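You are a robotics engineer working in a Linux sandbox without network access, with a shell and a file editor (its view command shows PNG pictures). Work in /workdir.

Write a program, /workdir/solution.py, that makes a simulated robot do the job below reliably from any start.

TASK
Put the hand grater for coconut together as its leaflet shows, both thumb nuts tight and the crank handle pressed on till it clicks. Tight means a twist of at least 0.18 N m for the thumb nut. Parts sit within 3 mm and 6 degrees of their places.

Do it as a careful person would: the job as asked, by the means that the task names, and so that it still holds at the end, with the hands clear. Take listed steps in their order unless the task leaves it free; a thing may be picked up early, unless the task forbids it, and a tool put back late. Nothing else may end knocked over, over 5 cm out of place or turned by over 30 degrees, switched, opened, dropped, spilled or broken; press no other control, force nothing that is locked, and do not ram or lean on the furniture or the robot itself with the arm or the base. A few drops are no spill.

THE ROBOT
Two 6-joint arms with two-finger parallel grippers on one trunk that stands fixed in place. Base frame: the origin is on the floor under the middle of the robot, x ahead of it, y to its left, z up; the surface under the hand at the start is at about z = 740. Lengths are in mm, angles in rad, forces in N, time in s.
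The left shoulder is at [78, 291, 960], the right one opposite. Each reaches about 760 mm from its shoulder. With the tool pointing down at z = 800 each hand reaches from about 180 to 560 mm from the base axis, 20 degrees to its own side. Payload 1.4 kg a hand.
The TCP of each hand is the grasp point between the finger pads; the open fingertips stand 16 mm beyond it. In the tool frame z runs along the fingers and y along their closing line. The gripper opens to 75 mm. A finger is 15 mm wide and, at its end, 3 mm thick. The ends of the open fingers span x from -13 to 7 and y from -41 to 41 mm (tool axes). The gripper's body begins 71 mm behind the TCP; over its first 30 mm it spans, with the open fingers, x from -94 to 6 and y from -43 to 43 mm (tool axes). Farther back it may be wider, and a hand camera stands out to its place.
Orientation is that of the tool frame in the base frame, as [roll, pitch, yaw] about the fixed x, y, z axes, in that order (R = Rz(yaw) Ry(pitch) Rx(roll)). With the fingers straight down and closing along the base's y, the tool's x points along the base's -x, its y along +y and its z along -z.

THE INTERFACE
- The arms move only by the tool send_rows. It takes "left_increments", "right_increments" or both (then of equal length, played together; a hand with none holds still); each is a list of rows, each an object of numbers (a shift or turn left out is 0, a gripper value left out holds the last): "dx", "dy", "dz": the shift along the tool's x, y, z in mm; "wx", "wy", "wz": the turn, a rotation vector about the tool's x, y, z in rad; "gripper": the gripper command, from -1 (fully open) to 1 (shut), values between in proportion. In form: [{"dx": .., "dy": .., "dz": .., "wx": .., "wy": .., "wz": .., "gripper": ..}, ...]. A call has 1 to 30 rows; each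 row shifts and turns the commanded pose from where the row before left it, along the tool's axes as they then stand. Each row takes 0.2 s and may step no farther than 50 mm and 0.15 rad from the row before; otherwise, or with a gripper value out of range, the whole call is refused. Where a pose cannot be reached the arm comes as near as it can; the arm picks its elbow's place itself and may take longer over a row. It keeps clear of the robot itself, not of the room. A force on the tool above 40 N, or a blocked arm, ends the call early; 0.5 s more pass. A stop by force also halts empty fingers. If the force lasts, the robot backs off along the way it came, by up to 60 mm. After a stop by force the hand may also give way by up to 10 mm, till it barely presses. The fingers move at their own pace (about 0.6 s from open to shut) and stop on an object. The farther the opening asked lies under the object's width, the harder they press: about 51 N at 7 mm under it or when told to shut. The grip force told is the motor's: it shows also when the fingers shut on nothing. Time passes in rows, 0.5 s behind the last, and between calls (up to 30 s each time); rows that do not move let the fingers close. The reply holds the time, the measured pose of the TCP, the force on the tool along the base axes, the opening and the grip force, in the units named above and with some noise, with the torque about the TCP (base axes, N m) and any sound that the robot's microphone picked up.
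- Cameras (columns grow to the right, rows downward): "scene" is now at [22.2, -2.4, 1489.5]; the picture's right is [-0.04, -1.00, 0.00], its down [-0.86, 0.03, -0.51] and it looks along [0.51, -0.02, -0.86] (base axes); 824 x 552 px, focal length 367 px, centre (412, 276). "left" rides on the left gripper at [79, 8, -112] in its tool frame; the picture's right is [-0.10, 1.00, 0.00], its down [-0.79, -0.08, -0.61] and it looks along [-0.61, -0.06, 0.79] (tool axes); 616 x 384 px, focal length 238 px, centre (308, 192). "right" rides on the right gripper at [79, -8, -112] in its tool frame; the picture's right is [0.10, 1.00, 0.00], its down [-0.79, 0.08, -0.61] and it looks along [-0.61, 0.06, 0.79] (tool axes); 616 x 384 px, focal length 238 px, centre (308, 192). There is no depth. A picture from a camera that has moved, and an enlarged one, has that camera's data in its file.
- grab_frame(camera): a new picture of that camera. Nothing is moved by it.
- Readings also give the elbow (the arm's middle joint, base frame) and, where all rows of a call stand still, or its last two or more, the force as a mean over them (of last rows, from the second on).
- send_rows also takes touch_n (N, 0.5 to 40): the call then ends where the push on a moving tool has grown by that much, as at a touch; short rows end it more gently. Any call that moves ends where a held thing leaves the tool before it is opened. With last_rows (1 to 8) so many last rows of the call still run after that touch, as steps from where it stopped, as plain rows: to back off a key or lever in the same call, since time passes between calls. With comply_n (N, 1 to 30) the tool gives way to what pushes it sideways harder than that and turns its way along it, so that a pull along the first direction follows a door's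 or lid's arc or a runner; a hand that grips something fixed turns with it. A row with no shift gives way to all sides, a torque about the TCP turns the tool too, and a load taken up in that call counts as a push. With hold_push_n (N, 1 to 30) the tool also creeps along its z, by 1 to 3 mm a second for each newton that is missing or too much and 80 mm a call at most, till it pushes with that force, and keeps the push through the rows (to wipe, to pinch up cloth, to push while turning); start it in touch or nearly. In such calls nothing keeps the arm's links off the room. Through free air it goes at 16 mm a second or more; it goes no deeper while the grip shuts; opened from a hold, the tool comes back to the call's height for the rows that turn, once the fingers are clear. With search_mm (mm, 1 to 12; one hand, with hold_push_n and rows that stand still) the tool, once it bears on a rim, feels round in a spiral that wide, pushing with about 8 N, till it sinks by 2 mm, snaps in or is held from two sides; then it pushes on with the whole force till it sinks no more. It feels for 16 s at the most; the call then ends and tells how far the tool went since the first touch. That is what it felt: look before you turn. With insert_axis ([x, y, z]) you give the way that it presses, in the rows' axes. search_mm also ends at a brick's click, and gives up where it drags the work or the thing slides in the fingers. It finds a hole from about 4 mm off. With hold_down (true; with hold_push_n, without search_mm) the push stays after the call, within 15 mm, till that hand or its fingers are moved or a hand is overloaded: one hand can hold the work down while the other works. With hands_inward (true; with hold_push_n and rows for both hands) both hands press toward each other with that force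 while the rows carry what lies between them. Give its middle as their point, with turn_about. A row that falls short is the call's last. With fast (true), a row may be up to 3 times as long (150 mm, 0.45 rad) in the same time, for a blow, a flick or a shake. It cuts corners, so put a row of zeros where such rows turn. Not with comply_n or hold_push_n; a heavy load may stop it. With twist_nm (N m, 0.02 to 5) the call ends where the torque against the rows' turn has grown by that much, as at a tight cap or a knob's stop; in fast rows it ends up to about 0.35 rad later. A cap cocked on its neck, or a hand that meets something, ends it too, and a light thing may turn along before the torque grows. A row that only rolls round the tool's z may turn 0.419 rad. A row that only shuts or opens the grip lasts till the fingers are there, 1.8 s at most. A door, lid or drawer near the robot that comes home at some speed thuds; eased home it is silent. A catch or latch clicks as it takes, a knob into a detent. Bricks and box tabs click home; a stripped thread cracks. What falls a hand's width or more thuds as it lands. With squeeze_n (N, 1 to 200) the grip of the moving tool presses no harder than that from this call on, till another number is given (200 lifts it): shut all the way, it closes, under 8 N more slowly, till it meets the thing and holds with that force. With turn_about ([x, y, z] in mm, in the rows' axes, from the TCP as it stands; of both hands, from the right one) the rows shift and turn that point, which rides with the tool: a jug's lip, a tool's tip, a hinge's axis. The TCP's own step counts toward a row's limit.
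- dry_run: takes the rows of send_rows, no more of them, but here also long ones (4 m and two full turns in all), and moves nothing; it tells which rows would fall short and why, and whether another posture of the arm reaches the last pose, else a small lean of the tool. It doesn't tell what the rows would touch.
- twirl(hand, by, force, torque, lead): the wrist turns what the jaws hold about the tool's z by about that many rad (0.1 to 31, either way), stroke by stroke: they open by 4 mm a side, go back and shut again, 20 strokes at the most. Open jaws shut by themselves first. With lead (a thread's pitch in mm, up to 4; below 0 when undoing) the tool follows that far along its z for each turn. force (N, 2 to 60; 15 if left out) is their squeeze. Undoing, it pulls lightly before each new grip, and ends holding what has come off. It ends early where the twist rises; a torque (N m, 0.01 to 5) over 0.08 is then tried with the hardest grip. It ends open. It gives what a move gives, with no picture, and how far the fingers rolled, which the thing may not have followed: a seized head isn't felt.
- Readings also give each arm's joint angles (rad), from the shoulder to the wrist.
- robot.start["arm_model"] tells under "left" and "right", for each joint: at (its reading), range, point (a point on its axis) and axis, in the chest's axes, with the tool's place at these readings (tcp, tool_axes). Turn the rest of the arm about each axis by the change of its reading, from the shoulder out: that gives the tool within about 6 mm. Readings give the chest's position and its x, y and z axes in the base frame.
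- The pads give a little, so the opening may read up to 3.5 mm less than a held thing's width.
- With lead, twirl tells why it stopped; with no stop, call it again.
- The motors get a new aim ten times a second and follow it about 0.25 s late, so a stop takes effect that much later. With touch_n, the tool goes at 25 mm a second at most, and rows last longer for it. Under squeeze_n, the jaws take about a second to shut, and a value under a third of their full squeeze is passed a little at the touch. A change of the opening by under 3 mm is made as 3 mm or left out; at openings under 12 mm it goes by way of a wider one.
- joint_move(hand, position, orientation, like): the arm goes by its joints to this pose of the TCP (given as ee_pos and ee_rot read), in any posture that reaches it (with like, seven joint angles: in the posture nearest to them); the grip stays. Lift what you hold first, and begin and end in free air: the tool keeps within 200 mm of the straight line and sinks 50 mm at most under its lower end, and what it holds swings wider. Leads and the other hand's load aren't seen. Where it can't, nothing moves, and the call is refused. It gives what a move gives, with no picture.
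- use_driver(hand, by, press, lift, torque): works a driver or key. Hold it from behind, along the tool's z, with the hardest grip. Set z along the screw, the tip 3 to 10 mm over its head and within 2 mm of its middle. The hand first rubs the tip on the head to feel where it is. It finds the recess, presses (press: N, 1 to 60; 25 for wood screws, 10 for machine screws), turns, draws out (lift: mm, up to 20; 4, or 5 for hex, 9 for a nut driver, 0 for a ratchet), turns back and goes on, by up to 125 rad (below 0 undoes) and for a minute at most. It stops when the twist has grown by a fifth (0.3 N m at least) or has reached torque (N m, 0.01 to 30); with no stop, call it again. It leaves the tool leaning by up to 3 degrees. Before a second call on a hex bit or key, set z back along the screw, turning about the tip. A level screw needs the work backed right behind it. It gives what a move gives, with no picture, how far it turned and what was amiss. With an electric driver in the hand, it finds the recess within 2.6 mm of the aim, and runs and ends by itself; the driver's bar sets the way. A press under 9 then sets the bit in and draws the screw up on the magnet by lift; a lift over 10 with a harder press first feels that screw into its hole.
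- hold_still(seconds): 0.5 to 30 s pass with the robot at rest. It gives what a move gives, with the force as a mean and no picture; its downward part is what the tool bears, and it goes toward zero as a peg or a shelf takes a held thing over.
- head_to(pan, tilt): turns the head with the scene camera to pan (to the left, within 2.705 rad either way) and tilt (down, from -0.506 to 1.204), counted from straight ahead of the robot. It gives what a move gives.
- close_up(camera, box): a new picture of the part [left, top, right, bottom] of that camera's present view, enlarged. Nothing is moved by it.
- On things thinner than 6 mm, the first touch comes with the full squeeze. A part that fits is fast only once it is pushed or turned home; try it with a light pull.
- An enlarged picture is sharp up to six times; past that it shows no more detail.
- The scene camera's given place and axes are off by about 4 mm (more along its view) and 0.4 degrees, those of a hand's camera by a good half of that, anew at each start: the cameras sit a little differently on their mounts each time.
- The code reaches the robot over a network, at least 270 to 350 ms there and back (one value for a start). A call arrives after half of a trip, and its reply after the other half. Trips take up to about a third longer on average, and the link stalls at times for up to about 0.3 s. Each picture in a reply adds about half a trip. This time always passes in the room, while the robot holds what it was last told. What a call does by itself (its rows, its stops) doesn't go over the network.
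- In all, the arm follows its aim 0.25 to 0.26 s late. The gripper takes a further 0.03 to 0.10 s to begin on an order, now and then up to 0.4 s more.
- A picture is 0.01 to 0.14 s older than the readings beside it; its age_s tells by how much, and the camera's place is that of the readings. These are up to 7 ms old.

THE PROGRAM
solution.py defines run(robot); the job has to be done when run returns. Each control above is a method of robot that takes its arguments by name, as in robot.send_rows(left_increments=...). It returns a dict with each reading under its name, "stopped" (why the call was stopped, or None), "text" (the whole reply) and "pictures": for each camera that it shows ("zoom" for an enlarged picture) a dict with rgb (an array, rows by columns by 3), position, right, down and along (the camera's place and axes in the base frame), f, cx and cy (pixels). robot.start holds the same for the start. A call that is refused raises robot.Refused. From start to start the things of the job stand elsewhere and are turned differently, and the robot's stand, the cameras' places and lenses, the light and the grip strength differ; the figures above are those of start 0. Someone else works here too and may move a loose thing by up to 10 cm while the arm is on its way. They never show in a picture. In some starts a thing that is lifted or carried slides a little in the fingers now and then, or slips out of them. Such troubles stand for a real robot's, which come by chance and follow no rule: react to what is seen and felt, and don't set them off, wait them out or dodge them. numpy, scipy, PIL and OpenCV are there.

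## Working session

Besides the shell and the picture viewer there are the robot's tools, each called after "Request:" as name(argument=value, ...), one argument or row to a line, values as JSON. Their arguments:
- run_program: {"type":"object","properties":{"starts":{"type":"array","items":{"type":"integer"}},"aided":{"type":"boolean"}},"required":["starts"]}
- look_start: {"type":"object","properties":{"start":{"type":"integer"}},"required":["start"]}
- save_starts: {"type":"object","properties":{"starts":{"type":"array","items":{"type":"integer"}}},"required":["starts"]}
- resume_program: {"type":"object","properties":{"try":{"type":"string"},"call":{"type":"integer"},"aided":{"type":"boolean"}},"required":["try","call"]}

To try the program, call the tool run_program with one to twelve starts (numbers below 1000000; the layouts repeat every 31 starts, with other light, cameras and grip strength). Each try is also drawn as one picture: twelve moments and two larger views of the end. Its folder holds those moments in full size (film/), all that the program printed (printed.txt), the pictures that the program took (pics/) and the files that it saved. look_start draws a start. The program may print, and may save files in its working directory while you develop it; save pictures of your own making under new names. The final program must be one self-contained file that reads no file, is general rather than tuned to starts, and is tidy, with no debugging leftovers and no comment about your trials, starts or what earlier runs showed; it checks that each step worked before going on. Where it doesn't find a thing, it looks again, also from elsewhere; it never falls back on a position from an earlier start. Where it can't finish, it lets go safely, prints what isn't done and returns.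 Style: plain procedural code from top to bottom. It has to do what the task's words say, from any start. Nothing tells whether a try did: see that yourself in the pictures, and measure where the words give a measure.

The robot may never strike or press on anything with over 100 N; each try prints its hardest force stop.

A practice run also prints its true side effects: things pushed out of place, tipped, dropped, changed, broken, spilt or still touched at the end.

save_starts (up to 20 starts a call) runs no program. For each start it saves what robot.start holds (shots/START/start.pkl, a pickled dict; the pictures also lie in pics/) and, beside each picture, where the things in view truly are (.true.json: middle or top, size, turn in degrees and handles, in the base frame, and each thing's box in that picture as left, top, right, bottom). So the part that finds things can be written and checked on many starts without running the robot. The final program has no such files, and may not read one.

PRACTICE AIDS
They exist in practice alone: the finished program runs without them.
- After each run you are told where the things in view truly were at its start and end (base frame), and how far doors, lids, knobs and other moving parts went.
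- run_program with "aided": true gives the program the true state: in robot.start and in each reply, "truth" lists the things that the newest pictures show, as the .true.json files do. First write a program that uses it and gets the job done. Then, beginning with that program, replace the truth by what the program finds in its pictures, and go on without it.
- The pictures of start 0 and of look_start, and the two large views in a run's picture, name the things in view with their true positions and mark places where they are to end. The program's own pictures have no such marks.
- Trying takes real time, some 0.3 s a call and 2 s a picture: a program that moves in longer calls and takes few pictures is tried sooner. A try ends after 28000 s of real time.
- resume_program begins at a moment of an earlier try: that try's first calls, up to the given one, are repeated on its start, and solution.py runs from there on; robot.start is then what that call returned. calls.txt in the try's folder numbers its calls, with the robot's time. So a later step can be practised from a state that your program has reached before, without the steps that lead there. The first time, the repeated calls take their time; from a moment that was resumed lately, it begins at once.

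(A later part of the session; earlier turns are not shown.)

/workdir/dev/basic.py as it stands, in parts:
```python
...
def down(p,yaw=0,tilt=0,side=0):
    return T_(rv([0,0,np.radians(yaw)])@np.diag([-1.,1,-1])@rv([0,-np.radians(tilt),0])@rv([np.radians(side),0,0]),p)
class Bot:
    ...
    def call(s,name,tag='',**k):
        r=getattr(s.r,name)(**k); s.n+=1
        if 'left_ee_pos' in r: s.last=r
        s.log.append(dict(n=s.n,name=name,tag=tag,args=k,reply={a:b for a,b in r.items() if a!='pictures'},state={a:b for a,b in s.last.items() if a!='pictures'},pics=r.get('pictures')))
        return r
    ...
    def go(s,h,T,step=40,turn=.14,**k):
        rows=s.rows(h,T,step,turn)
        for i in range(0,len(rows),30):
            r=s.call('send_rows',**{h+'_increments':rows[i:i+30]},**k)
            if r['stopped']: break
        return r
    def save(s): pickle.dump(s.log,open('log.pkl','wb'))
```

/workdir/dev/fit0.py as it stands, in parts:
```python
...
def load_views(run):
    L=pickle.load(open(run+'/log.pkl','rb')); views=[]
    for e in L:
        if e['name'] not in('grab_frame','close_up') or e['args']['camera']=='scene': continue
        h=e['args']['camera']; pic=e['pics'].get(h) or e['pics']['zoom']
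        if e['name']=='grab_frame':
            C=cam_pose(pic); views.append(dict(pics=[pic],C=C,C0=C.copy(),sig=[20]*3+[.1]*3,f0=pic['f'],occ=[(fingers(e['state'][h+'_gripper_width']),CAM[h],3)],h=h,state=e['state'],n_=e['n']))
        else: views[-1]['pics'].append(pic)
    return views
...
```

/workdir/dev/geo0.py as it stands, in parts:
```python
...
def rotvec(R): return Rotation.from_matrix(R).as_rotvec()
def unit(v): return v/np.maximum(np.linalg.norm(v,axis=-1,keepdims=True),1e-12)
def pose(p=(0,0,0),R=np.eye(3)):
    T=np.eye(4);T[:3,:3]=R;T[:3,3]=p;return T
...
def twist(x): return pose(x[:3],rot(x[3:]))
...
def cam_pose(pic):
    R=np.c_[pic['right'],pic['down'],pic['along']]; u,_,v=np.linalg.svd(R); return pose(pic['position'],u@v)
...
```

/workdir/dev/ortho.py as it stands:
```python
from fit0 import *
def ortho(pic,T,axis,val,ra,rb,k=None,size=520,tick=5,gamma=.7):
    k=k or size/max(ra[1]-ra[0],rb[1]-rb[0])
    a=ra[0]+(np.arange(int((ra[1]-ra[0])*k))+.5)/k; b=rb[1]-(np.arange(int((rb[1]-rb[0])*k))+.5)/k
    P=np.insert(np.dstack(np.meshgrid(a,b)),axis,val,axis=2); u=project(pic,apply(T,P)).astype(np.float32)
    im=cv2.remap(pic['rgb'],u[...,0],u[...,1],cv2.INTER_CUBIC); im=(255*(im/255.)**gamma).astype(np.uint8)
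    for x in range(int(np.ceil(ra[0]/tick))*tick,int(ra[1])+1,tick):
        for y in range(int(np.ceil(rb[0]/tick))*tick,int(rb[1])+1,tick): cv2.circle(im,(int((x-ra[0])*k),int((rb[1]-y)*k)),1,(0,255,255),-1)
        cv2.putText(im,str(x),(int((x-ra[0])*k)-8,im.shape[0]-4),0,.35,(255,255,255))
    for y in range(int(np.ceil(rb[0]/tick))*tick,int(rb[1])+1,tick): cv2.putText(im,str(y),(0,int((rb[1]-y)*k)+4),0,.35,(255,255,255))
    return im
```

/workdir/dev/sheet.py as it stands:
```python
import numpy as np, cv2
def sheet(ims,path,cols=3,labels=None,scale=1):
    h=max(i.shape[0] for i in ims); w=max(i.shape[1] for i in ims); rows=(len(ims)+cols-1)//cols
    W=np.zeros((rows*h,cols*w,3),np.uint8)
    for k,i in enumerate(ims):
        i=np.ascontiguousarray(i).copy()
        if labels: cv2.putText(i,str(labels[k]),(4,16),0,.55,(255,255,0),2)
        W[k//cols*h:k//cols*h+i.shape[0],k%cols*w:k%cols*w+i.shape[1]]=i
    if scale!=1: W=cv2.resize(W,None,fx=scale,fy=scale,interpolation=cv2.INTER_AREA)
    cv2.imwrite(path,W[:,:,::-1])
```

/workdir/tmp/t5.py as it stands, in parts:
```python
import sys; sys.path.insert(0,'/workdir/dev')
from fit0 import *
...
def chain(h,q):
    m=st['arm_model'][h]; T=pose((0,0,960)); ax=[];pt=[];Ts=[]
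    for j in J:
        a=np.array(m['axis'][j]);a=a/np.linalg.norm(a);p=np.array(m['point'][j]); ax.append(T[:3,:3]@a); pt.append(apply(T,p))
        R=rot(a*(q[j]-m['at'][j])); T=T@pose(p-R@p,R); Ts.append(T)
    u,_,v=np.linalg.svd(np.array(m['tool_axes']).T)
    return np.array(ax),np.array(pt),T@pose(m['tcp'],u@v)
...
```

```bash
cd /workdir; cat > tmp/t6.py <<'E'
exec(open('tmp/t5.py').read().split("for h in ('left','right'):")[0])
for h in ('left','right'):
    V=[(v,C) for v,C in zip(views,Cs) if v['h']==h]
    rows=[]
    for v,C in V:
        s=v['state']; q=s[h+'_joint angles']; ax,pt,Tf=chain(h,q)
        Tr=pose(s[h+'_ee_pos'],Rotation.from_euler('xyz',s[h+'_ee_rot']).as_matrix())
        M=inv(Tr)@v['C0']; rows.append((ax,pt,Tr,v['C0'],C,np.array(q)[J]))
        D=inv(Tr)@C@inv(v['C0'])@Tr
        if h=='left': print(v['n_'],Tr[:3,3].round(0),'fk',Tf[:3,3]-Tr[:3,3],np.degrees(rotvec(Tf[:3,:3]@Tr[:3,:3].T)),'M',M[:3,3],'camerr',C[:3,3]-v['C0'][:3,3])
    print(M)
    def pred(x,r,mode):
        ax,pt,Tr,C0,C,q=r
        dq=x[:6].copy()
        if mode&1: dq+=x[12:18]*(q-[0.4,.5,1.4,1,1.6,0])
        T=np.eye(4)
        if mode&2: T=twist(x[18:24])
        for j,(a,p,d) in enumerate(zip(ax,pt,dq)):
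            R=rot(a*d); T=T@pose(p-R@p,R)
            if mode&4 and j in(1,2,3): T=T@pose(unit(pt[j+1]-pt[j])*x[23+j])
        return T@C0@twist(x[6:12])
    sig=np.r_[[.05]*6,[2]*3,[.004]*3,[.05]*6,[10]*3,[.01]*3,[5]*3]
    for mode in (0,1,2,4,3,7):
        def res(x):
            o=[]
            for r in rows:
                D=inv(pred(x,r,mode))@r[4]; o+=list(D[:3,3]/.5)+list(rotvec(D[:3,:3])/.002)
            return np.r_[o,x/sig]
        s=least_squares(res,np.zeros(27),loss='soft_l1',x_scale=sig); e=s.fun[:-27].reshape(-1,6)*np.r_[[.5]*3,[.002*57.3]*3]
        print(h,mode,'rms',e.std(0),'b',np.degrees(s.x[:6]),'mount',s.x[6:9],np.degrees(s.x[9:12]),'k',np.degrees(s.x[12:18]),'base',s.x[18:21],np.degrees(s.x[21:24]),s.x[24:])
E
python3 tmp/t6.py
```

```text
2 [378. 230. 900.] fk [ 0.27 -0.28 -0.03] [ 0.04 -0.09  0.03] M [  80.73    7.11 -111.04] camerr [8.83 1.25 5.73]
5 [333. 139. 832.] fk [-0.17 -0.19  0.04] [ 0.05 -0.   -0.03] M [  80.76    7.53 -111.17] camerr [10.05  4.78  3.08]
8 [330. 141. 826.] fk [ 0.43 -0.12  0.41] [ 0.05 -0.07  0.04] M [  79.97    6.63 -111.17] camerr [8.57 4.14 3.22]
11 [291. 214. 832.] fk [-0.39 -0.16 -0.11] [-0.07  0.04 -0.01] M [  81.      7.92 -111.61] camerr [7.6  4.46 1.28]
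14 [495. 174. 864.] fk [-0.08  0.66 -0.59] [0.04 0.03 0.05] M [  80.5     7.35 -111.59] camerr [6.38 2.62 2.37]
17 [402.  63. 938.] fk [0.23 0.02 0.15] [-0.05 -0.03  0.09] M [  80.98    6.72 -111.29] camerr [8.16 5.8  0.78]
19 [402.  20. 862.] fk [0.77 0.24 0.42] [-0.08 -0.13  0.07] M [  80.54    7.81 -111.38] camerr [ 9.29  7.06 -0.44]
22 [399.  18. 944.] fk [0.11 0.22 0.1 ] [-0.03  0.06 -0.04] M [  80.48    7.86 -111.46] camerr [ 8.39  7.37 -1.52]
24 [478.  18. 955.] fk [ 0.29 -0.02  0.4 ] [-0.03 -0.01 -0.01] M [  80.86    7.14 -111.21] camerr [ 6.52  5.99 -1.25]
28 [519.  36. 937.] fk [-0.1  -0.09 -0.54] [ 0.01  0.03 -0.05] M [  79.9     9.27 -111.04] camerr [ 5.56  5.94 -1.25]
31 [483. 102. 941.] fk [ 0.06 -0.37  0.16] [-0.   -0.12 -0.11] M [  80.12    6.59 -110.85] camerr [6.83 2.58 1.03]
34 [507.  92. 948.] fk [-0.42 -0.26 -0.32] [-0.07  0.04 -0.12] M [  81.71    6.46 -108.27] camerr [1.48 4.34 6.84]
37 [399. 111. 948.] fk [ 0.11 -0.04  0.25] [-0.05 -0.1   0.03] M [  81.97    7.14 -109.54] camerr [9.25 4.26 3.78]
39 [416. 100. 936.] fk [ 0.24  0.3  -0.02] [-0.   -0.01  0.03] M [  80.46    8.1  -111.32] camerr [ 6.32  4.3  -0.82]
41 [362.  51. 993.] fk [ 0.04 -0.35  0.34] [-0.07  0.01 -0.04] M [  80.59    7.38 -111.17] camerr [10.03  4.97 -0.09]
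43 [344.  55. 999.] fk [-0.18 -0.42  0.24] [-0.05 -0.06  0.04] M [  81.02    7.1  -111.69] camerr [ 7.69  7.41 -1.23]
45 [ 348.  250. 1000.] fk [ 0.15 -0.01 -0.32] [ 0.07  0.07 -0.03] M [  80.      6.89 -111.23] camerr [ 7.17 -1.01  3.47]
47 [448. 299. 952.] fk [-0.    0.08 -0.34] [0.03 0.05 0.03] M [  79.31    7.41 -110.91] camerr [ 4.13 -2.33  0.55]
49 [304. 352. 947.] fk [-0.03  0.11 -0.09] [-0.01  0.06  0.11] M [  80.15    6.84 -111.2 ] camerr [ 2.82 -4.75  1.67]
[[  -0.1    -0.79   -0.61   80.15]
 [   1.     -0.07   -0.06    6.84]
 [   0.     -0.61    0.79 -111.2 ]
 [   0.      0.      0.      1.  ]]
left 0 rms [2.5  1.97 2.32 0.27 0.34 0.23] b [-0.6   1.75 -1.46  2.95  0.69 -0.74] mount [0.99 6.19 3.65] [0.21 0.3  0.11] k [0. 0. 0. 0. 0. 0.] base [0. 0. 0.] [0. 0. 0.] [0. 0. 0.]
left 1 rms [2.31 2.06 2.27 0.24 0.28 0.26] b [-0.54  1.95 -2.04  3.37  0.65 -0.69] mount [1.07 4.71 3.91] [0.09 0.38 0.13] k [-0.64  0.06  0.15 -0.31 -1.04 -0.25] base [0. 0. 0.] [0. 0. 0.] [0. 0. 0.]
left 2 rms [1.31 0.9  1.28 0.22 0.29 0.22] b [-0.28  0.23 -0.09  3.63 -0.06 -0.14] mount [0.36 3.17 0.23] [0.21 0.15 0.08] k [-0. -0. -0. -0. -0. -0.] base [ 26.62  10.75 -11.05] [ 0.62 -0.81 -0.13] [0. 0. 0.]
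left 4 rms [2.36 1.73 2.14 0.26 0.36 0.24] b [-0.54  1.24 -0.89  3.01  0.76 -0.65] mount [1.4  5.37 3.1 ] [0.14 0.22 0.08] k [-0.  0.  0. -0. -0.  0.] base [-0.  0. -0.] [-0. -0.  0.] [0.4  2.33 1.38]
left 3 rms [1.25 0.86 1.33 0.1  0.25 0.24] b [-0.24  0.28 -0.2   4.07  0.11 -0.05] mount [0.56 1.99 0.69] [0.14 0.13 0.08] k [-0.29  0.16 -0.26 -0.8  -0.99 -0.2 ] base [ 31.02   5.92 -10.95] [ 0.38 -1.01 -0.14] [0. 0. 0.]
left 7 rms [1.2  0.89 1.32 0.11 0.25 0.24] b [-0.25  0.33 -0.27  4.1   0.11 -0.06] mount [0.57 2.37 0.29] [0.14 0.13 0.08] k [-0.22  0.37 -0.07 -0.66 -0.99 -0.19] base [ 31.76   5.5  -10.09] [ 0.38 -1.02 -0.14] [-0.97 -0.83  0.83]
[[   0.1    -0.79   -0.61   79.78]
 [   1.      0.08    0.06   -6.54]
 [   0.     -0.61    0.79 -111.6 ]
 [   0.      0.      0.      1.  ]]
right 0 rms [1.   1.07 0.96 0.16 0.22 0.19] b [-0.63  0.2  -0.27  0.36 -0.68  2.06] mount [-2.55  0.42  0.2 ] [-0.01 -0.06  0.02] k [0. 0. 0. 0. 0. 0.] base [0. 0. 0.] [0. 0. 0.] [0. 0. 0.]
right 1 rms [1.01 1.02 0.9  0.18 0.21 0.18] b [-0.66  0.21 -0.19  0.47 -0.68  2.02] mount [-2.29  0.87  0.58] [-0.22 -0.05  0.03] k [ 0.28  0.2   0.09  0.24 -1.    0.09] base [0. 0. 0.] [0. 0. 0.] [0. 0. 0.]
right 2 rms [0.58 0.82 0.53 0.1  0.12 0.08] b [-0.39  0.97 -0.18  0.23 -1.32  2.54] mount [-1.9   1.44 -0.19] [ 0.1  -0.12 -0.02] k [ 0. -0. -0. -0. -0. -0.] base [18.38 -9.31 -3.4 ] [-0.29 -1.04  0.11] [0. 0. 0.]
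right 4 rms [1.   0.87 0.83 0.16 0.22 0.19] b [-0.66  0.47 -0.55  0.29 -0.67  2.04] mount [-2.35 -0.54  1.94] [ 0.05 -0.06  0.02] k [ 0. -0.  0. -0.  0.  0.] base [-0.  0. -0.] [-0. -0. -0.] [-0.32  0.81 -4.  ]
right 3 rms [0.46 0.52 0.41 0.12 0.1  0.09] b [-0.44  1.3  -0.57  0.4  -1.38  2.52] mount [-1.79  1.98 -0.65] [ 0.1  -0.1  -0.01] k [-0.27  0.54  0.39  0.33 -0.3  -0.06] base [19.8  -9.9  -4.48] [-0.31 -1.18  0.11] [0. 0. 0.]
right 7 rms [0.59 0.32 0.32 0.11 0.1  0.08] b [-0.37  1.26 -0.25  0.16 -1.33  2.57] mount [-1.78  0.59  0.78] [ 0.09 -0.13 -0.03] k [-0.27  0.27  0.02  0.11 -0.34 -0.05] base [19.29 -9.33 -2.97] [-0.24 -1.17  0.11] [ 0.08  2.29 -2.53]
```

```bash
cd /workdir
cat > solution.py <<'E'
import sys; sys.path.insert(0,'/workdir/dev')
from basic import *
def run(robot):
    b=Bot(robot); out=open('out.txt','w'); h='right'
    def rep(tag,r): print(tag,r['stopped'],r[h+'_ee_pos'],r[h+'_ee_rot'],r[h+'_ft_force'],r.get(h+'_mean force'),r[h+'_torque'],r[h+'_gripper_width'],r[h+'_grasp_force'],r['text'][:300].replace('\n','|') if 'left_ee' not in r['text'] else '',file=out,flush=True)
    def go(p,tag,**k):
        r=b.go(h,down(p,2,20),**k); rep(tag,r); r=b.call('hold_still',seconds=1); rep('  still',r)
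    go([480,-82,930],'above')
    go([490,-82,850],'down',step=10)
    rep('grip',b.call('send_rows',right_increments=[{'gripper':1},{},{}]))
    b.call('grab_frame',camera=h)
    go([490,-100,850],'drag',step=4)
    go([490,-120,850],'drag',step=4)
    go([490,-150,850],'drag',step=4)
    b.call('grab_frame',camera=h)
    go([470,-150,850],'drag',step=4)
    go([470,-150,865],'lift',step=4)
    go([470,-150,890],'lift',step=4)
    b.call('close_up',camera='scene',box=[350,150,560,300])
    go([470,-150,850],'down',step=4)
    rep('open',b.call('send_rows',right_increments=[{'gripper':-1},{},{}]))
    go([470,-150,950],'up',step=10)
    b.call('grab_frame',camera='scene')
    b.save()
E
```

```text
(no output)
```

Request:
run_program(
  starts=[0],
  aided=true,
)

```text
start 0: the program ran to its end; ended at 50 s after 26 calls; force stops 0; side effects: none; picture: runs/005_start0/film.png
truly, at the start (base frame, mm): grater frame middle [530.0, -22.0, 812.0], turned 92.0 degrees; catch pan middle [368.0, 225.0, 758.0], turned -90.0 degrees; bearing block middle [275.0, 215.0, 762.0], turned -5.0 degrees; bearing block middle [325.0, 140.0, 762.0], turned 84.0 degrees; pinned roller middle [394.0, 20.0, 763.0], turned -180.0 degrees; feed hopper middle [523.0, 172.0, 765.0], turned -88.0 degrees; wooden pusher middle [318.0, -29.0, 781.0], turned 83.0 degrees; crank handle middle [378.0, -194.0, 753.0], turned 6.0 degrees; thumb nut middle [497.0, -184.0, 754.0], turned -178.0 degrees; thumb nut middle [604.0, -231.0, 754.0], turned -161.0 degrees; flour box middle [363.0, -460.0, 760.0], turned 0.0 degrees; coconut milk brick middle [343.0, -370.0, 758.0], turned 2.0 degrees; brown carton left bottom flap middle [343.0, -615.0, 749.0], turned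 to 0.0 degrees (shut 90.0, open 0.0); pandan paste box middle [438.0, -365.0, 757.0], turned -87.0 degrees; brown carton front bottom flap middle [339.0, -650.0, 742.0], turned to 0.0 degrees (shut 90.0, open 0.0); brown carton left wall middle [433.0, -615.0, 749.0], turned to 2.0 degrees (shut 90.0, open 0.0)
truly, at the end (base frame, mm): grater frame middle [498.0, -121.0, 812.0], turned 87.0 degrees; catch pan middle [368.0, 225.0, 758.0], turned -90.0 degrees; bearing block middle [275.0, 215.0, 762.0], turned -5.0 degrees; bearing block middle [325.0, 140.0, 762.0], turned 84.0 degrees; pinned roller middle [394.0, 20.0, 763.0], turned -180.0 degrees; feed hopper middle [523.0, 172.0, 765.0], turned -88.0 degrees; wooden pusher middle [318.0, -29.0, 781.0], turned 83.0 degrees; crank handle middle [368.0, -196.0, 753.0], turned -2.0 degrees; thumb nut middle [487.0, -234.0, 754.0], turned -162.0 degrees; thumb nut middle [604.0, -231.0, 754.0], turned -161.0 degrees; shipping label middle [553.0, -360.0, 815.0], turned -90.0 degrees; pandan paste box middle [438.0, -365.0, 757.0], turned -87.0 degrees; label feeder middle [579.0, -360.0, 777.0], turned -90.0 degrees; coconut milk brick middle [343.0, -370.0, 758.0], turned 2.0 degrees; grater leaflet middle [755.0, -37.0, 873.0], turned -87.0 degrees; flour box middle [363.0, -460.0, 760.0], turned 0.0 degrees
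truly, parts that move: brown carton left bottom flap turns from 90 (shut) to 0 (open) degrees: 0 at the start, 0 to 0 on the way, 0 at the end; brown carton front bottom flap turns from 90 (shut) to 0 (open) degrees: 0 at the start, 0 to 0 on the way, 0 at the end; brown carton left wall turns from 90 (shut) to 0 (open) degrees: 2 at the start, 2 to 2 on the way, 2 at the end
```

```bash
cd /workdir; cat runs/005_start0/out.txt | cut -c1-260
```

```text
above None [478.9, -81.8, 931.6] [3.138, 0.352, -3.106] [-3.8, -2.9, -0.8] None [0.0, -0.02, 0.03] 74.9 0.1 
  still None [479.8, -81.2, 931.7] [3.136, 0.355, -3.107] [-0.8, -0.5, -0.5] [-1.35, -0.66, -0.22] [0.03, -0.03, 0.03] 74.9 0.0 
down None [489.8, -81.4, 852.1] [-3.14, 0.348, -3.107] [-0.7, 1.1, 0.3] None [-0.01, 0.02, 0.01] 74.9 0.1 
  still None [489.8, -81.5, 852.1] [-3.14, 0.348, -3.107] [0.3, -0.5, 0.2] [-0.03, 0.12, 0.35] [0.02, 0.0, -0.01] 74.9 0.0 
grip None [489.1, -82.4, 849.0] [-3.122, 0.342, -3.066] [1.0, 1.4, -0.4] [0.55, 0.65, 0.11] [-0.43, 0.2, 0.35] 16.0 51.3 
drag None [489.3, -83.9, 848.6] [3.136, 0.368, -3.072] [2.5, 7.6, 1.1] None [-1.27, 0.23, 0.32] 16.3 51.5 
  still None [489.2, -83.8, 848.6] [3.136, 0.37, -3.072] [1.4, 6.8, 0.8] [2.22, 7.25, -0.03] [-1.25, 0.22, 0.33] 16.3 50.7 
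drag None [489.9, -91.9, 849.0] [3.065, 0.377, -3.086] [1.2, 12.0, -2.1] None [-1.33, -0.08, 0.45] 16.6 50.7 
  still None [489.9, -91.9, 849.1] [3.065, 0.377, -3.086] [1.4, 11.4, -1.9] [1.68, 12.1, -1.89] [-1.37, -0.12, 0.48] 16.6 50.8 
drag None [486.4, -144.4, 848.7] [3.112, 0.342, -3.068] [0.3, 10.2, -5.4] None [-1.3, -0.4, 0.76] 16.6 51.2 
  still None [486.0, -149.3, 848.4] [3.128, 0.339, -3.073] [0.0, 12.1, -3.9] [1.2, 11.81, -4.49] [-1.23, -0.2, 0.72] 16.6 50.9 
drag None [486.2, -151.6, 848.6] [3.129, 0.387, 3.124] [8.1, 12.2, -6.4] None [-1.21, 0.37, 0.5] 16.6 51.0 
  still None [486.1, -151.6, 848.4] [3.129, 0.387, 3.124] [7.3, 11.7, -6.7] [7.8, 11.6, -6.44] [-1.2, 0.44, 0.41] 16.6 51.3 
lift None [474.1, -160.3, 849.8] [-3.112, 0.346, 3.133] [2.3, 5.3, -8.8] None [-0.29, -0.44, 0.23] 16.0 51.9 
  still None [473.3, -160.6, 850.1] [-3.11, 0.342, 3.129] [6.4, 7.8, -14.8] [6.07, 7.63, -13.99] [-0.56, -0.26, 0.27] 16.0 51.4 
lift None [449.0, -170.7, 860.9] [-3.08, 0.222, 3.11] [3.4, 3.0, -21.4] None [-0.09, -0.08, -0.22] 16.0 51.1 
  still None [448.4, -171.0, 862.0] [-3.079, 0.218, 3.112] [2.6, 2.6, -22.2] [2.67, 1.97, -21.43] [-0.29, 0.06, -0.19] 16.0 50.5 
down None [451.0, -171.6, 856.9] [-3.087, 0.267, -3.129] [3.9, -2.7, -13.6] None [0.21, 0.31, -0.43] 16.0 50.6 
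  still None [451.0, -171.6, 857.0] [-3.087, 0.267, -3.129] [2.8, -1.5, -14.6] [3.33, -1.82, -14.25] [0.17, 0.45, -0.45] 16.0 51.0 
open None [474.3, -154.9, 903.6] [-3.138, 0.415, -3.086] [0.9, 0.5, 0.1] [1.45, 0.18, -2.65] [-0.01, -0.01, -0.02] 74.9 0.1 
up None [468.6, -150.5, 950.2] [3.138, 0.349, -3.095] [-1.2, -0.7, 0.0] None [0.05, -0.01, -0.01] 74.9 0.0 
  still None [468.7, -150.5, 950.2] [3.138, 0.349, -3.095] [-0.2, -0.1, -1.3] [-1.01, -0.48, -0.23] [0.0, -0.01, 0.0] 74.9 0.0 
```

```bash
cd /workdir
cat > solution.py <<'E'
import sys; sys.path.insert(0,'/workdir/dev')
from basic import *
def run(robot):
    b=Bot(robot); h='left'; c=robot.start['pictures']['scene']
    def zoom(P,w):
        d=np.array(P)-c['position']; u=c['cx']+c['f']*(d@c['right'])/(d@c['along']); v=c['cy']+c['f']*(d@c['down'])/(d@c['along'])
        s=c['f']*w/(d@c['along'])
        u=np.clip(u,s*.75,824-s*.75); v=np.clip(v,s/2,552-s/2)
        b.call('close_up',camera='scene',box=[int(u-s*.75),int(v-s/2),int(u+s*.75),int(v+s/2)])
    b.go('right',down([250,-500,990]))
    b.go(h,down([250,540,990]))
    zoom([599,-131,810],240); zoom([400,-330,780],240); zoom([582,74,760],240)
    for yaw,g in ((0,-1),(90,-1),(90,1),(0,1)):
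        b.go(h,down([330,560,900],yaw)); b.call('send_rows',left_increments=[{'gripper':g}]); b.call('hold_still',seconds=1)
        zoom([350,560,1010],330); b.call('grab_frame',camera=h)
    b.save()
E
```

```text
(no output)
```

Request:
run_program(
  starts=[3],
  aided=true,
)

```text
start 3: the program ran to its end; ended at 34 s after 25 calls; force stops 0; side effects: none; picture: runs/006_start3/film.png
truly, at the start (base frame, mm): grater frame middle [599.0, -131.0, 812.0], turned 79.0 degrees; catch pan middle [415.0, 130.0, 758.0], turned 93.0 degrees; bearing block middle [345.0, -2.0, 762.0], turned -52.0 degrees; bearing block middle [471.0, -221.0, 762.0], turned 177.0 degrees; pinned roller middle [423.0, -70.0, 763.0], turned 176.0 degrees; feed hopper middle [582.0, 74.0, 765.0], turned -95.0 degrees; wooden pusher middle [402.0, -371.0, 781.0], turned 171.0 degrees; crank handle middle [391.0, -274.0, 753.0], turned 0.0 degrees; thumb nut middle [364.0, -202.0, 754.0], turned -143.0 degrees; thumb nut middle [587.0, -362.0, 754.0], turned 88.0 degrees; coconut milk brick middle [393.0, -470.0, 758.0], turned 2.0 degrees; pandan paste box middle [488.0, -465.0, 757.0], turned -87.0 degrees; flour box middle [413.0, -560.0, 760.0], turned 0.0 degrees; shipping label middle [603.0, -460.0, 815.0], turned -90.0 degrees
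truly, at the end (base frame, mm): grater frame middle [599.0, -131.0, 812.0], turned 79.0 degrees; catch pan middle [415.0, 130.0, 758.0], turned 93.0 degrees; bearing block middle [345.0, -2.0, 762.0], turned -52.0 degrees; bearing block middle [471.0, -221.0, 762.0], turned 177.0 degrees; pinned roller middle [423.0, -70.0, 763.0], turned 176.0 degrees; feed hopper middle [582.0, 74.0, 765.0], turned -95.0 degrees; wooden pusher middle [402.0, -371.0, 781.0], turned 171.0 degrees; crank handle middle [391.0, -274.0, 753.0], turned 0.0 degrees; thumb nut middle [364.0, -202.0, 754.0], turned -143.0 degrees; thumb nut middle [587.0, -362.0, 754.0], turned 88.0 degrees; coconut milk brick middle [393.0, -470.0, 758.0], turned 2.0 degrees; flour box middle [413.0, -560.0, 760.0], turned 0.0 degrees; pandan paste box middle [488.0, -465.0, 757.0], turned -87.0 degrees; brown carton left bottom flap middle [393.0, -715.0, 749.0], turned to 0.0 degrees (shut 90.0, open 0.0); brown carton front bottom flap middle [389.0, -750.0, 742.0], turned to 0.0 degrees (shut 90.0, open 0.0); shipping label middle [603.0, -460.0, 815.0], turned -90.0 degrees
truly, parts that move: brown carton left bottom flap turns from 90 (shut) to 0 (open) degrees: 0 at the start, 0 to 0 on the way, 0 at the end; brown carton front bottom flap turns from 90 (shut) to 0 (open) degrees: 0 at the start, 0 to 0 on the way, 0 at the end
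```

```bash
cd /workdir; cat > tmp/t7.py <<'E'
import sys; sys.path.insert(0,'/workdir/dev')
from ortho import *
from scipy.optimize import least_squares
L=pickle.load(open('runs/006_start3/log.pkl','rb'))
Z=[e for e in L if e['name']=='close_up']
ims=[]
for e,ax in zip(Z[3:6],(1,0,0)):
    s=e['state']; Tr=pose(s['left_ee_pos'],Rotation.from_euler('xyz',s['left_ee_rot']).as_matrix())@pose(R=rot([np.pi,0,0])); p=e['pics']['zoom']
    ims.append(ortho(p,inv(cam_pose(p))@Tr,ax,0 if ax==1 else -30,(-140,140),(-30,290),tick=20,size=700,gamma=.45))
sheet(ims,'tmp/a.png',3)
sheet([e['pics']['zoom']['rgb'] for e in Z[:2]],'tmp/b.png',2)
E
python3 tmp/t7.py
```

```text
(no output)
```

View /workdir/tmp/a.png

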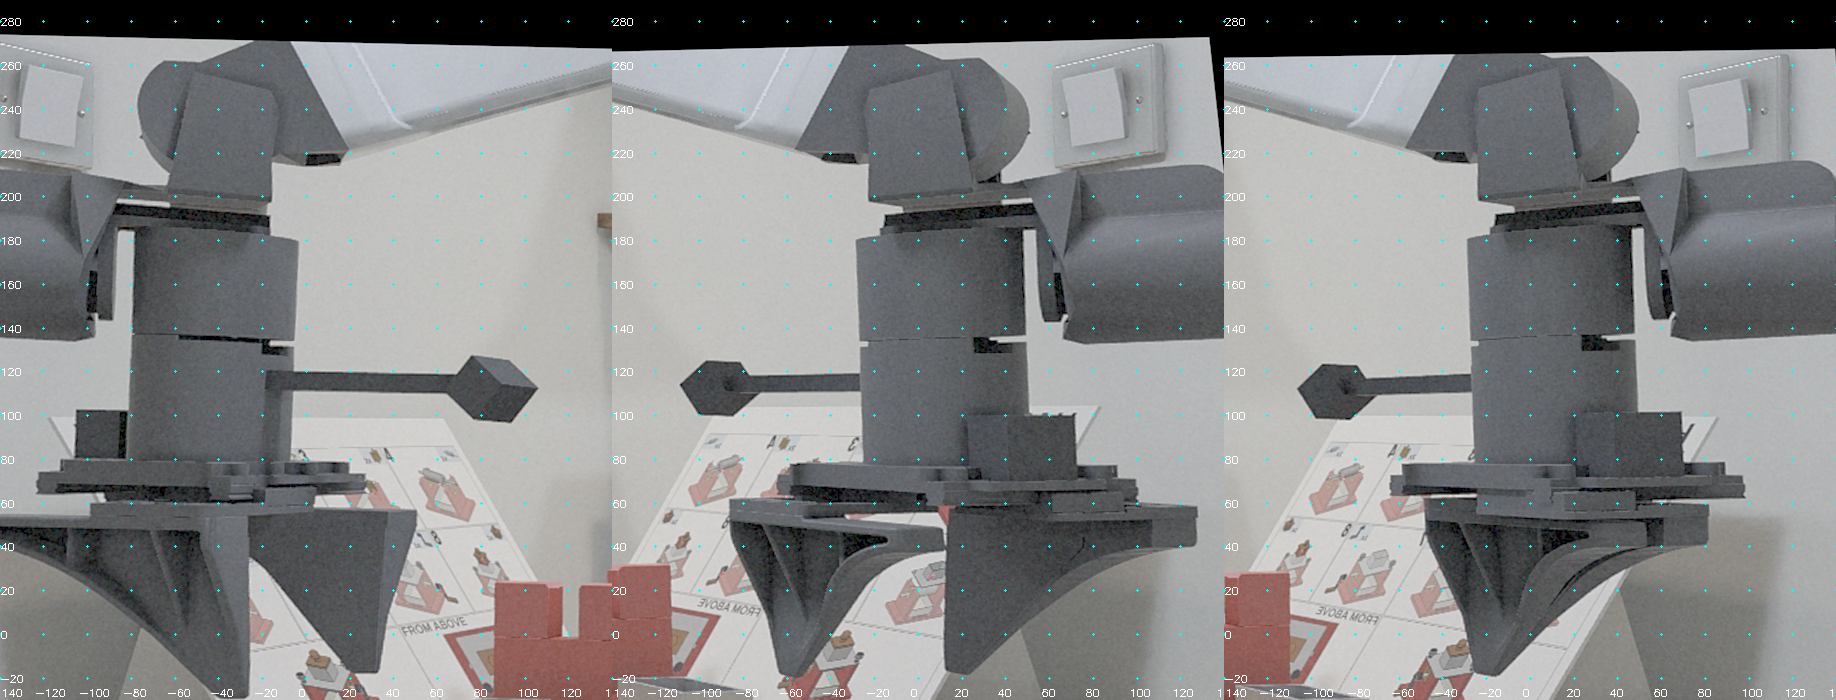

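```bash
cd /workdir; python3 - <<'E'
s=open('solution.py').read()
s=s.replace("for yaw,g in ((0,-1),(90,-1),(90,1),(0,1)):","for yaw,g in ((39,-1),(39,1),(-51,1),(-51,-1)):").replace("down([330,560,900],yaw)","down([330,560,940],yaw)").replace("zoom([350,560,1010],330)","zoom([350,560,1000],230); zoom([350,560,1080],400)")
s=s.replace("    zoom([599,-131,810],240); zoom([400,-330,780],240); zoom([582,74,760],240)\n","")
open('solution.py','w').write(s)
E
```

```text
(no output)
```

Request:
run_program(
  starts=[3],
  aided=true,
)

```text
start 3: the program ran to its end; ended at 34 s after 26 calls; force stops 0; side effects: none; picture: runs/007_start3/film.png
truly, at the start (base frame, mm): grater frame middle [599.0, -131.0, 812.0], turned 79.0 degrees; catch pan middle [415.0, 130.0, 758.0], turned 93.0 degrees; bearing block middle [345.0, -2.0, 762.0], turned -52.0 degrees; bearing block middle [471.0, -221.0, 762.0], turned 177.0 degrees; pinned roller middle [423.0, -70.0, 763.0], turned 176.0 degrees; feed hopper middle [582.0, 74.0, 765.0], turned -95.0 degrees; wooden pusher middle [402.0, -371.0, 781.0], turned 171.0 degrees; crank handle middle [391.0, -274.0, 753.0], turned 0.0 degrees; thumb nut middle [364.0, -202.0, 754.0], turned -143.0 degrees; thumb nut middle [587.0, -362.0, 754.0], turned 88.0 degrees; coconut milk brick middle [393.0, -470.0, 758.0], turned 2.0 degrees; pandan paste box middle [488.0, -465.0, 757.0], turned -87.0 degrees; flour box middle [413.0, -560.0, 760.0], turned 0.0 degrees; shipping label middle [603.0, -460.0, 815.0], turned -90.0 degrees
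truly, at the end (base frame, mm): grater frame middle [599.0, -131.0, 812.0], turned 79.0 degrees; catch pan middle [415.0, 130.0, 758.0], turned 93.0 degrees; bearing block middle [345.0, -2.0, 762.0], turned -52.0 degrees; bearing block middle [471.0, -221.0, 762.0], turned 177.0 degrees; pinned roller middle [423.0, -70.0, 763.0], turned 176.0 degrees; feed hopper middle [582.0, 74.0, 765.0], turned -95.0 degrees; wooden pusher middle [402.0, -371.0, 781.0], turned 171.0 degrees; crank handle middle [391.0, -274.0, 753.0], turned 0.0 degrees; thumb nut middle [364.0, -202.0, 754.0], turned -143.0 degrees; thumb nut middle [587.0, -362.0, 754.0], turned 88.0 degrees; coconut milk brick middle [393.0, -470.0, 758.0], turned 2.0 degrees; flour box middle [413.0, -560.0, 760.0], turned 0.0 degrees; pandan paste box middle [488.0, -465.0, 757.0], turned -87.0 degrees; brown carton left bottom flap middle [393.0, -715.0, 749.0], turned to 0.0 degrees (shut 90.0, open 0.0); brown carton front bottom flap middle [389.0, -750.0, 742.0], turned to 0.0 degrees (shut 90.0, open 0.0); shipping label middle [603.0, -460.0, 815.0], turned -90.0 degrees
truly, parts that move: brown carton left bottom flap turns from 90 (shut) to 0 (open) degrees: 0 at the start, 0 to 0 on the way, 0 at the end; brown carton front bottom flap turns from 90 (shut) to 0 (open) degrees: 0 at the start, 0 to 0 on the way, 0 at the end
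```

```bash
cd /workdir; cat > tmp/t7.py <<'E'
import sys; sys.path.insert(0,'/workdir/dev')
from ortho import *
L=pickle.load(open('runs/007_start3/log.pkl','rb'))
Z=[e for e in L if e['name']=='close_up']
ims=[]
for e,ax,v in zip([Z[2],Z[4],Z[6],Z[1]],(1,0,0,1),(0,0,0,0)):
    s=e['state']; Tr=pose(s['left_ee_pos'],Rotation.from_euler('xyz',s['left_ee_rot']).as_matrix())@pose(R=rot([np.pi,0,0])); p=e['pics']['zoom']
    ims.append(ortho(p,inv(cam_pose(p))@Tr,ax,v,(-120,110) if ax==1 else (-110,110),(-30,150) if len(ims)<3 else (-30,270),tick=10 if len(ims)<3 else 20,size=800 if len(ims)<3 else 640,gamma=.45))
sheet(ims,'tmp/a.png',2)
E
python3 tmp/t7.py
```

```text
(no output)
```

View /workdir/tmp/a.png

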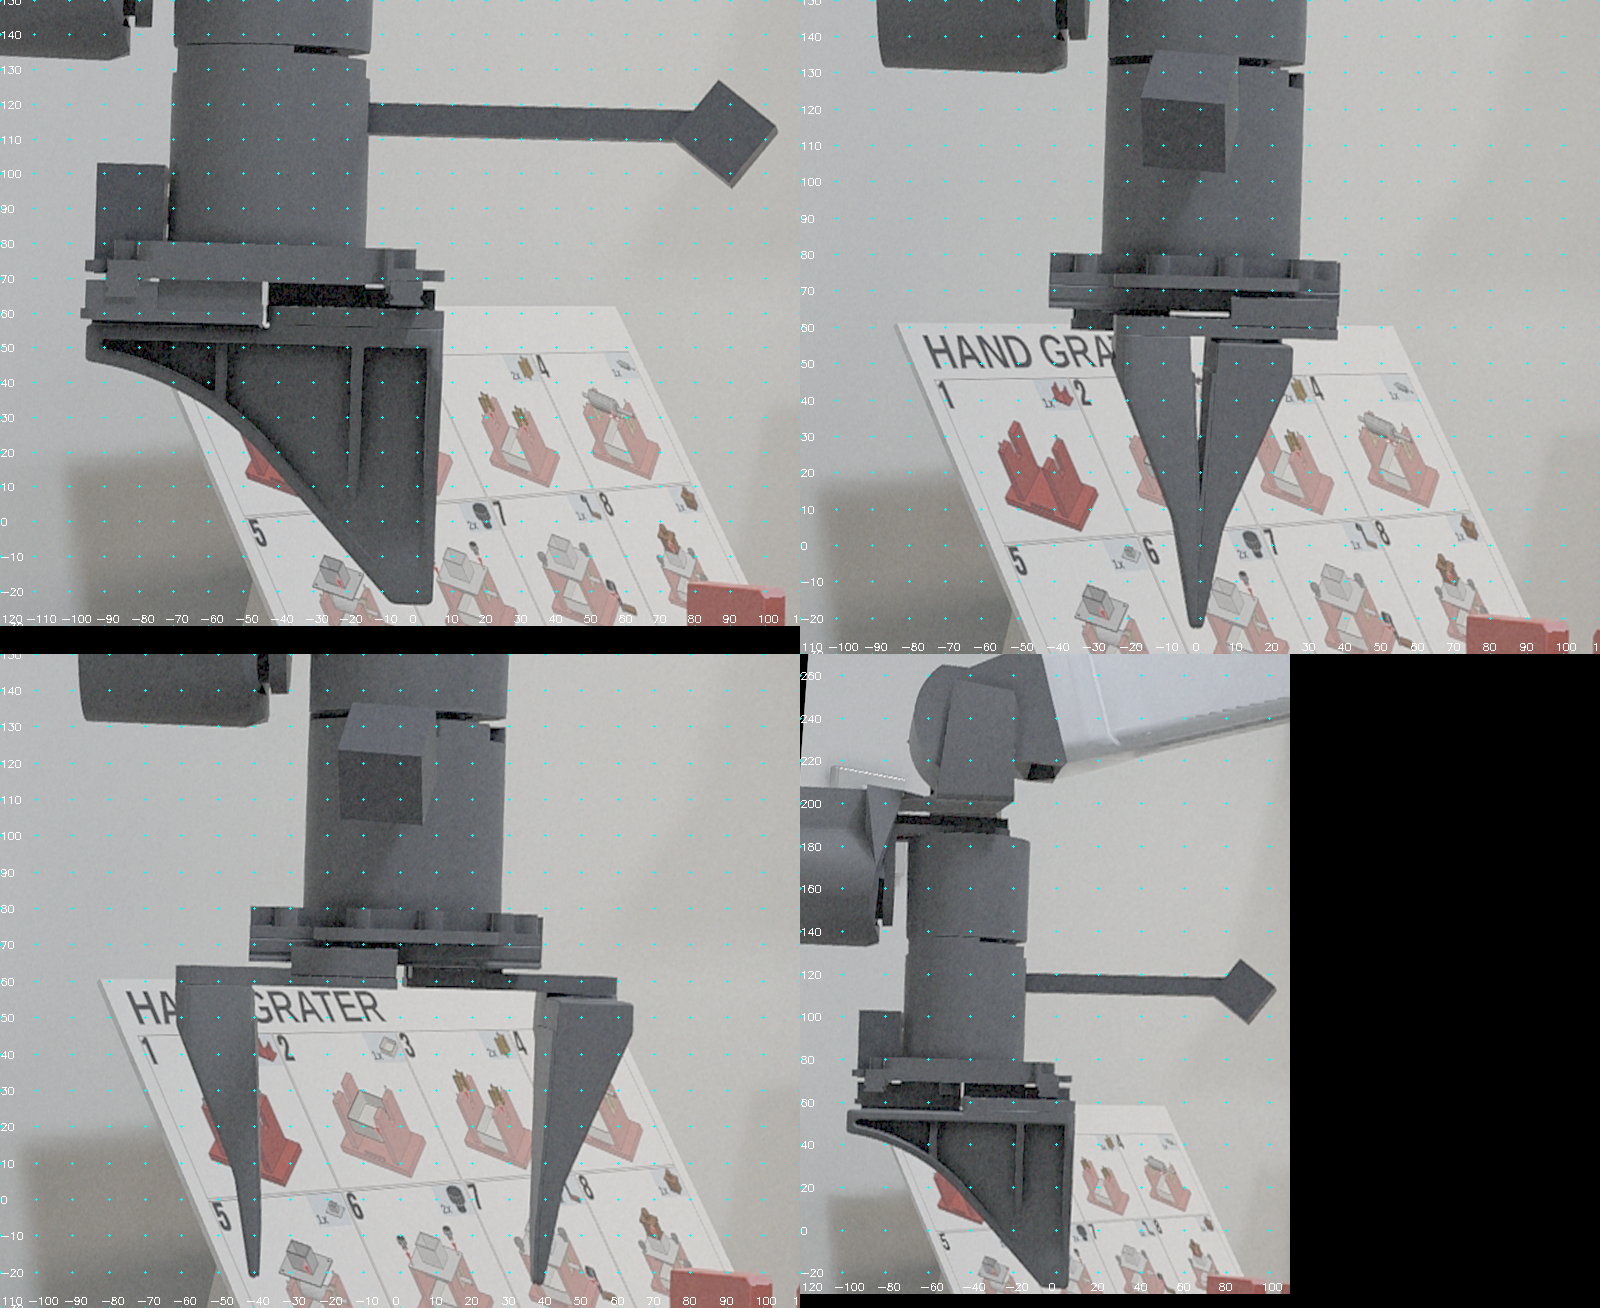

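View /workdir/tmp/b.png

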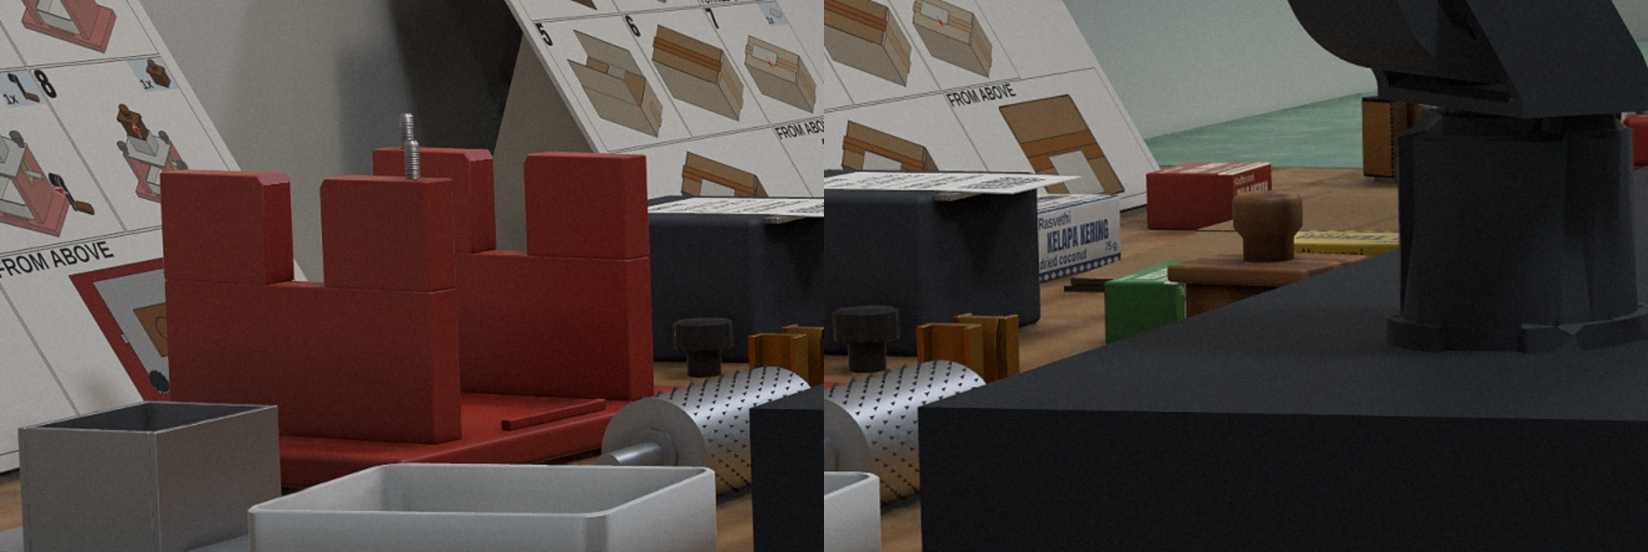

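```bash
cd /workdir
python3 - <<'E'
import sys; sys.path.insert(0,'dev')
from sheet import *
import pickle
ims=[];lab=[]
for s in (1,2,3,5,7,9,10,12,14,15,17,18):
    d=pickle.load(open(f'shots/{s}/start.pkl','rb')); h='right' if s in(2,3,5,9,14,15,17) else 'left'
    ims.append(d['pictures'][h]['rgb'][:300]); lab.append(f'{s}{h}')
sheet(ims,'tmp/a.png',3,lab)
E
```

```text
(no output)
```

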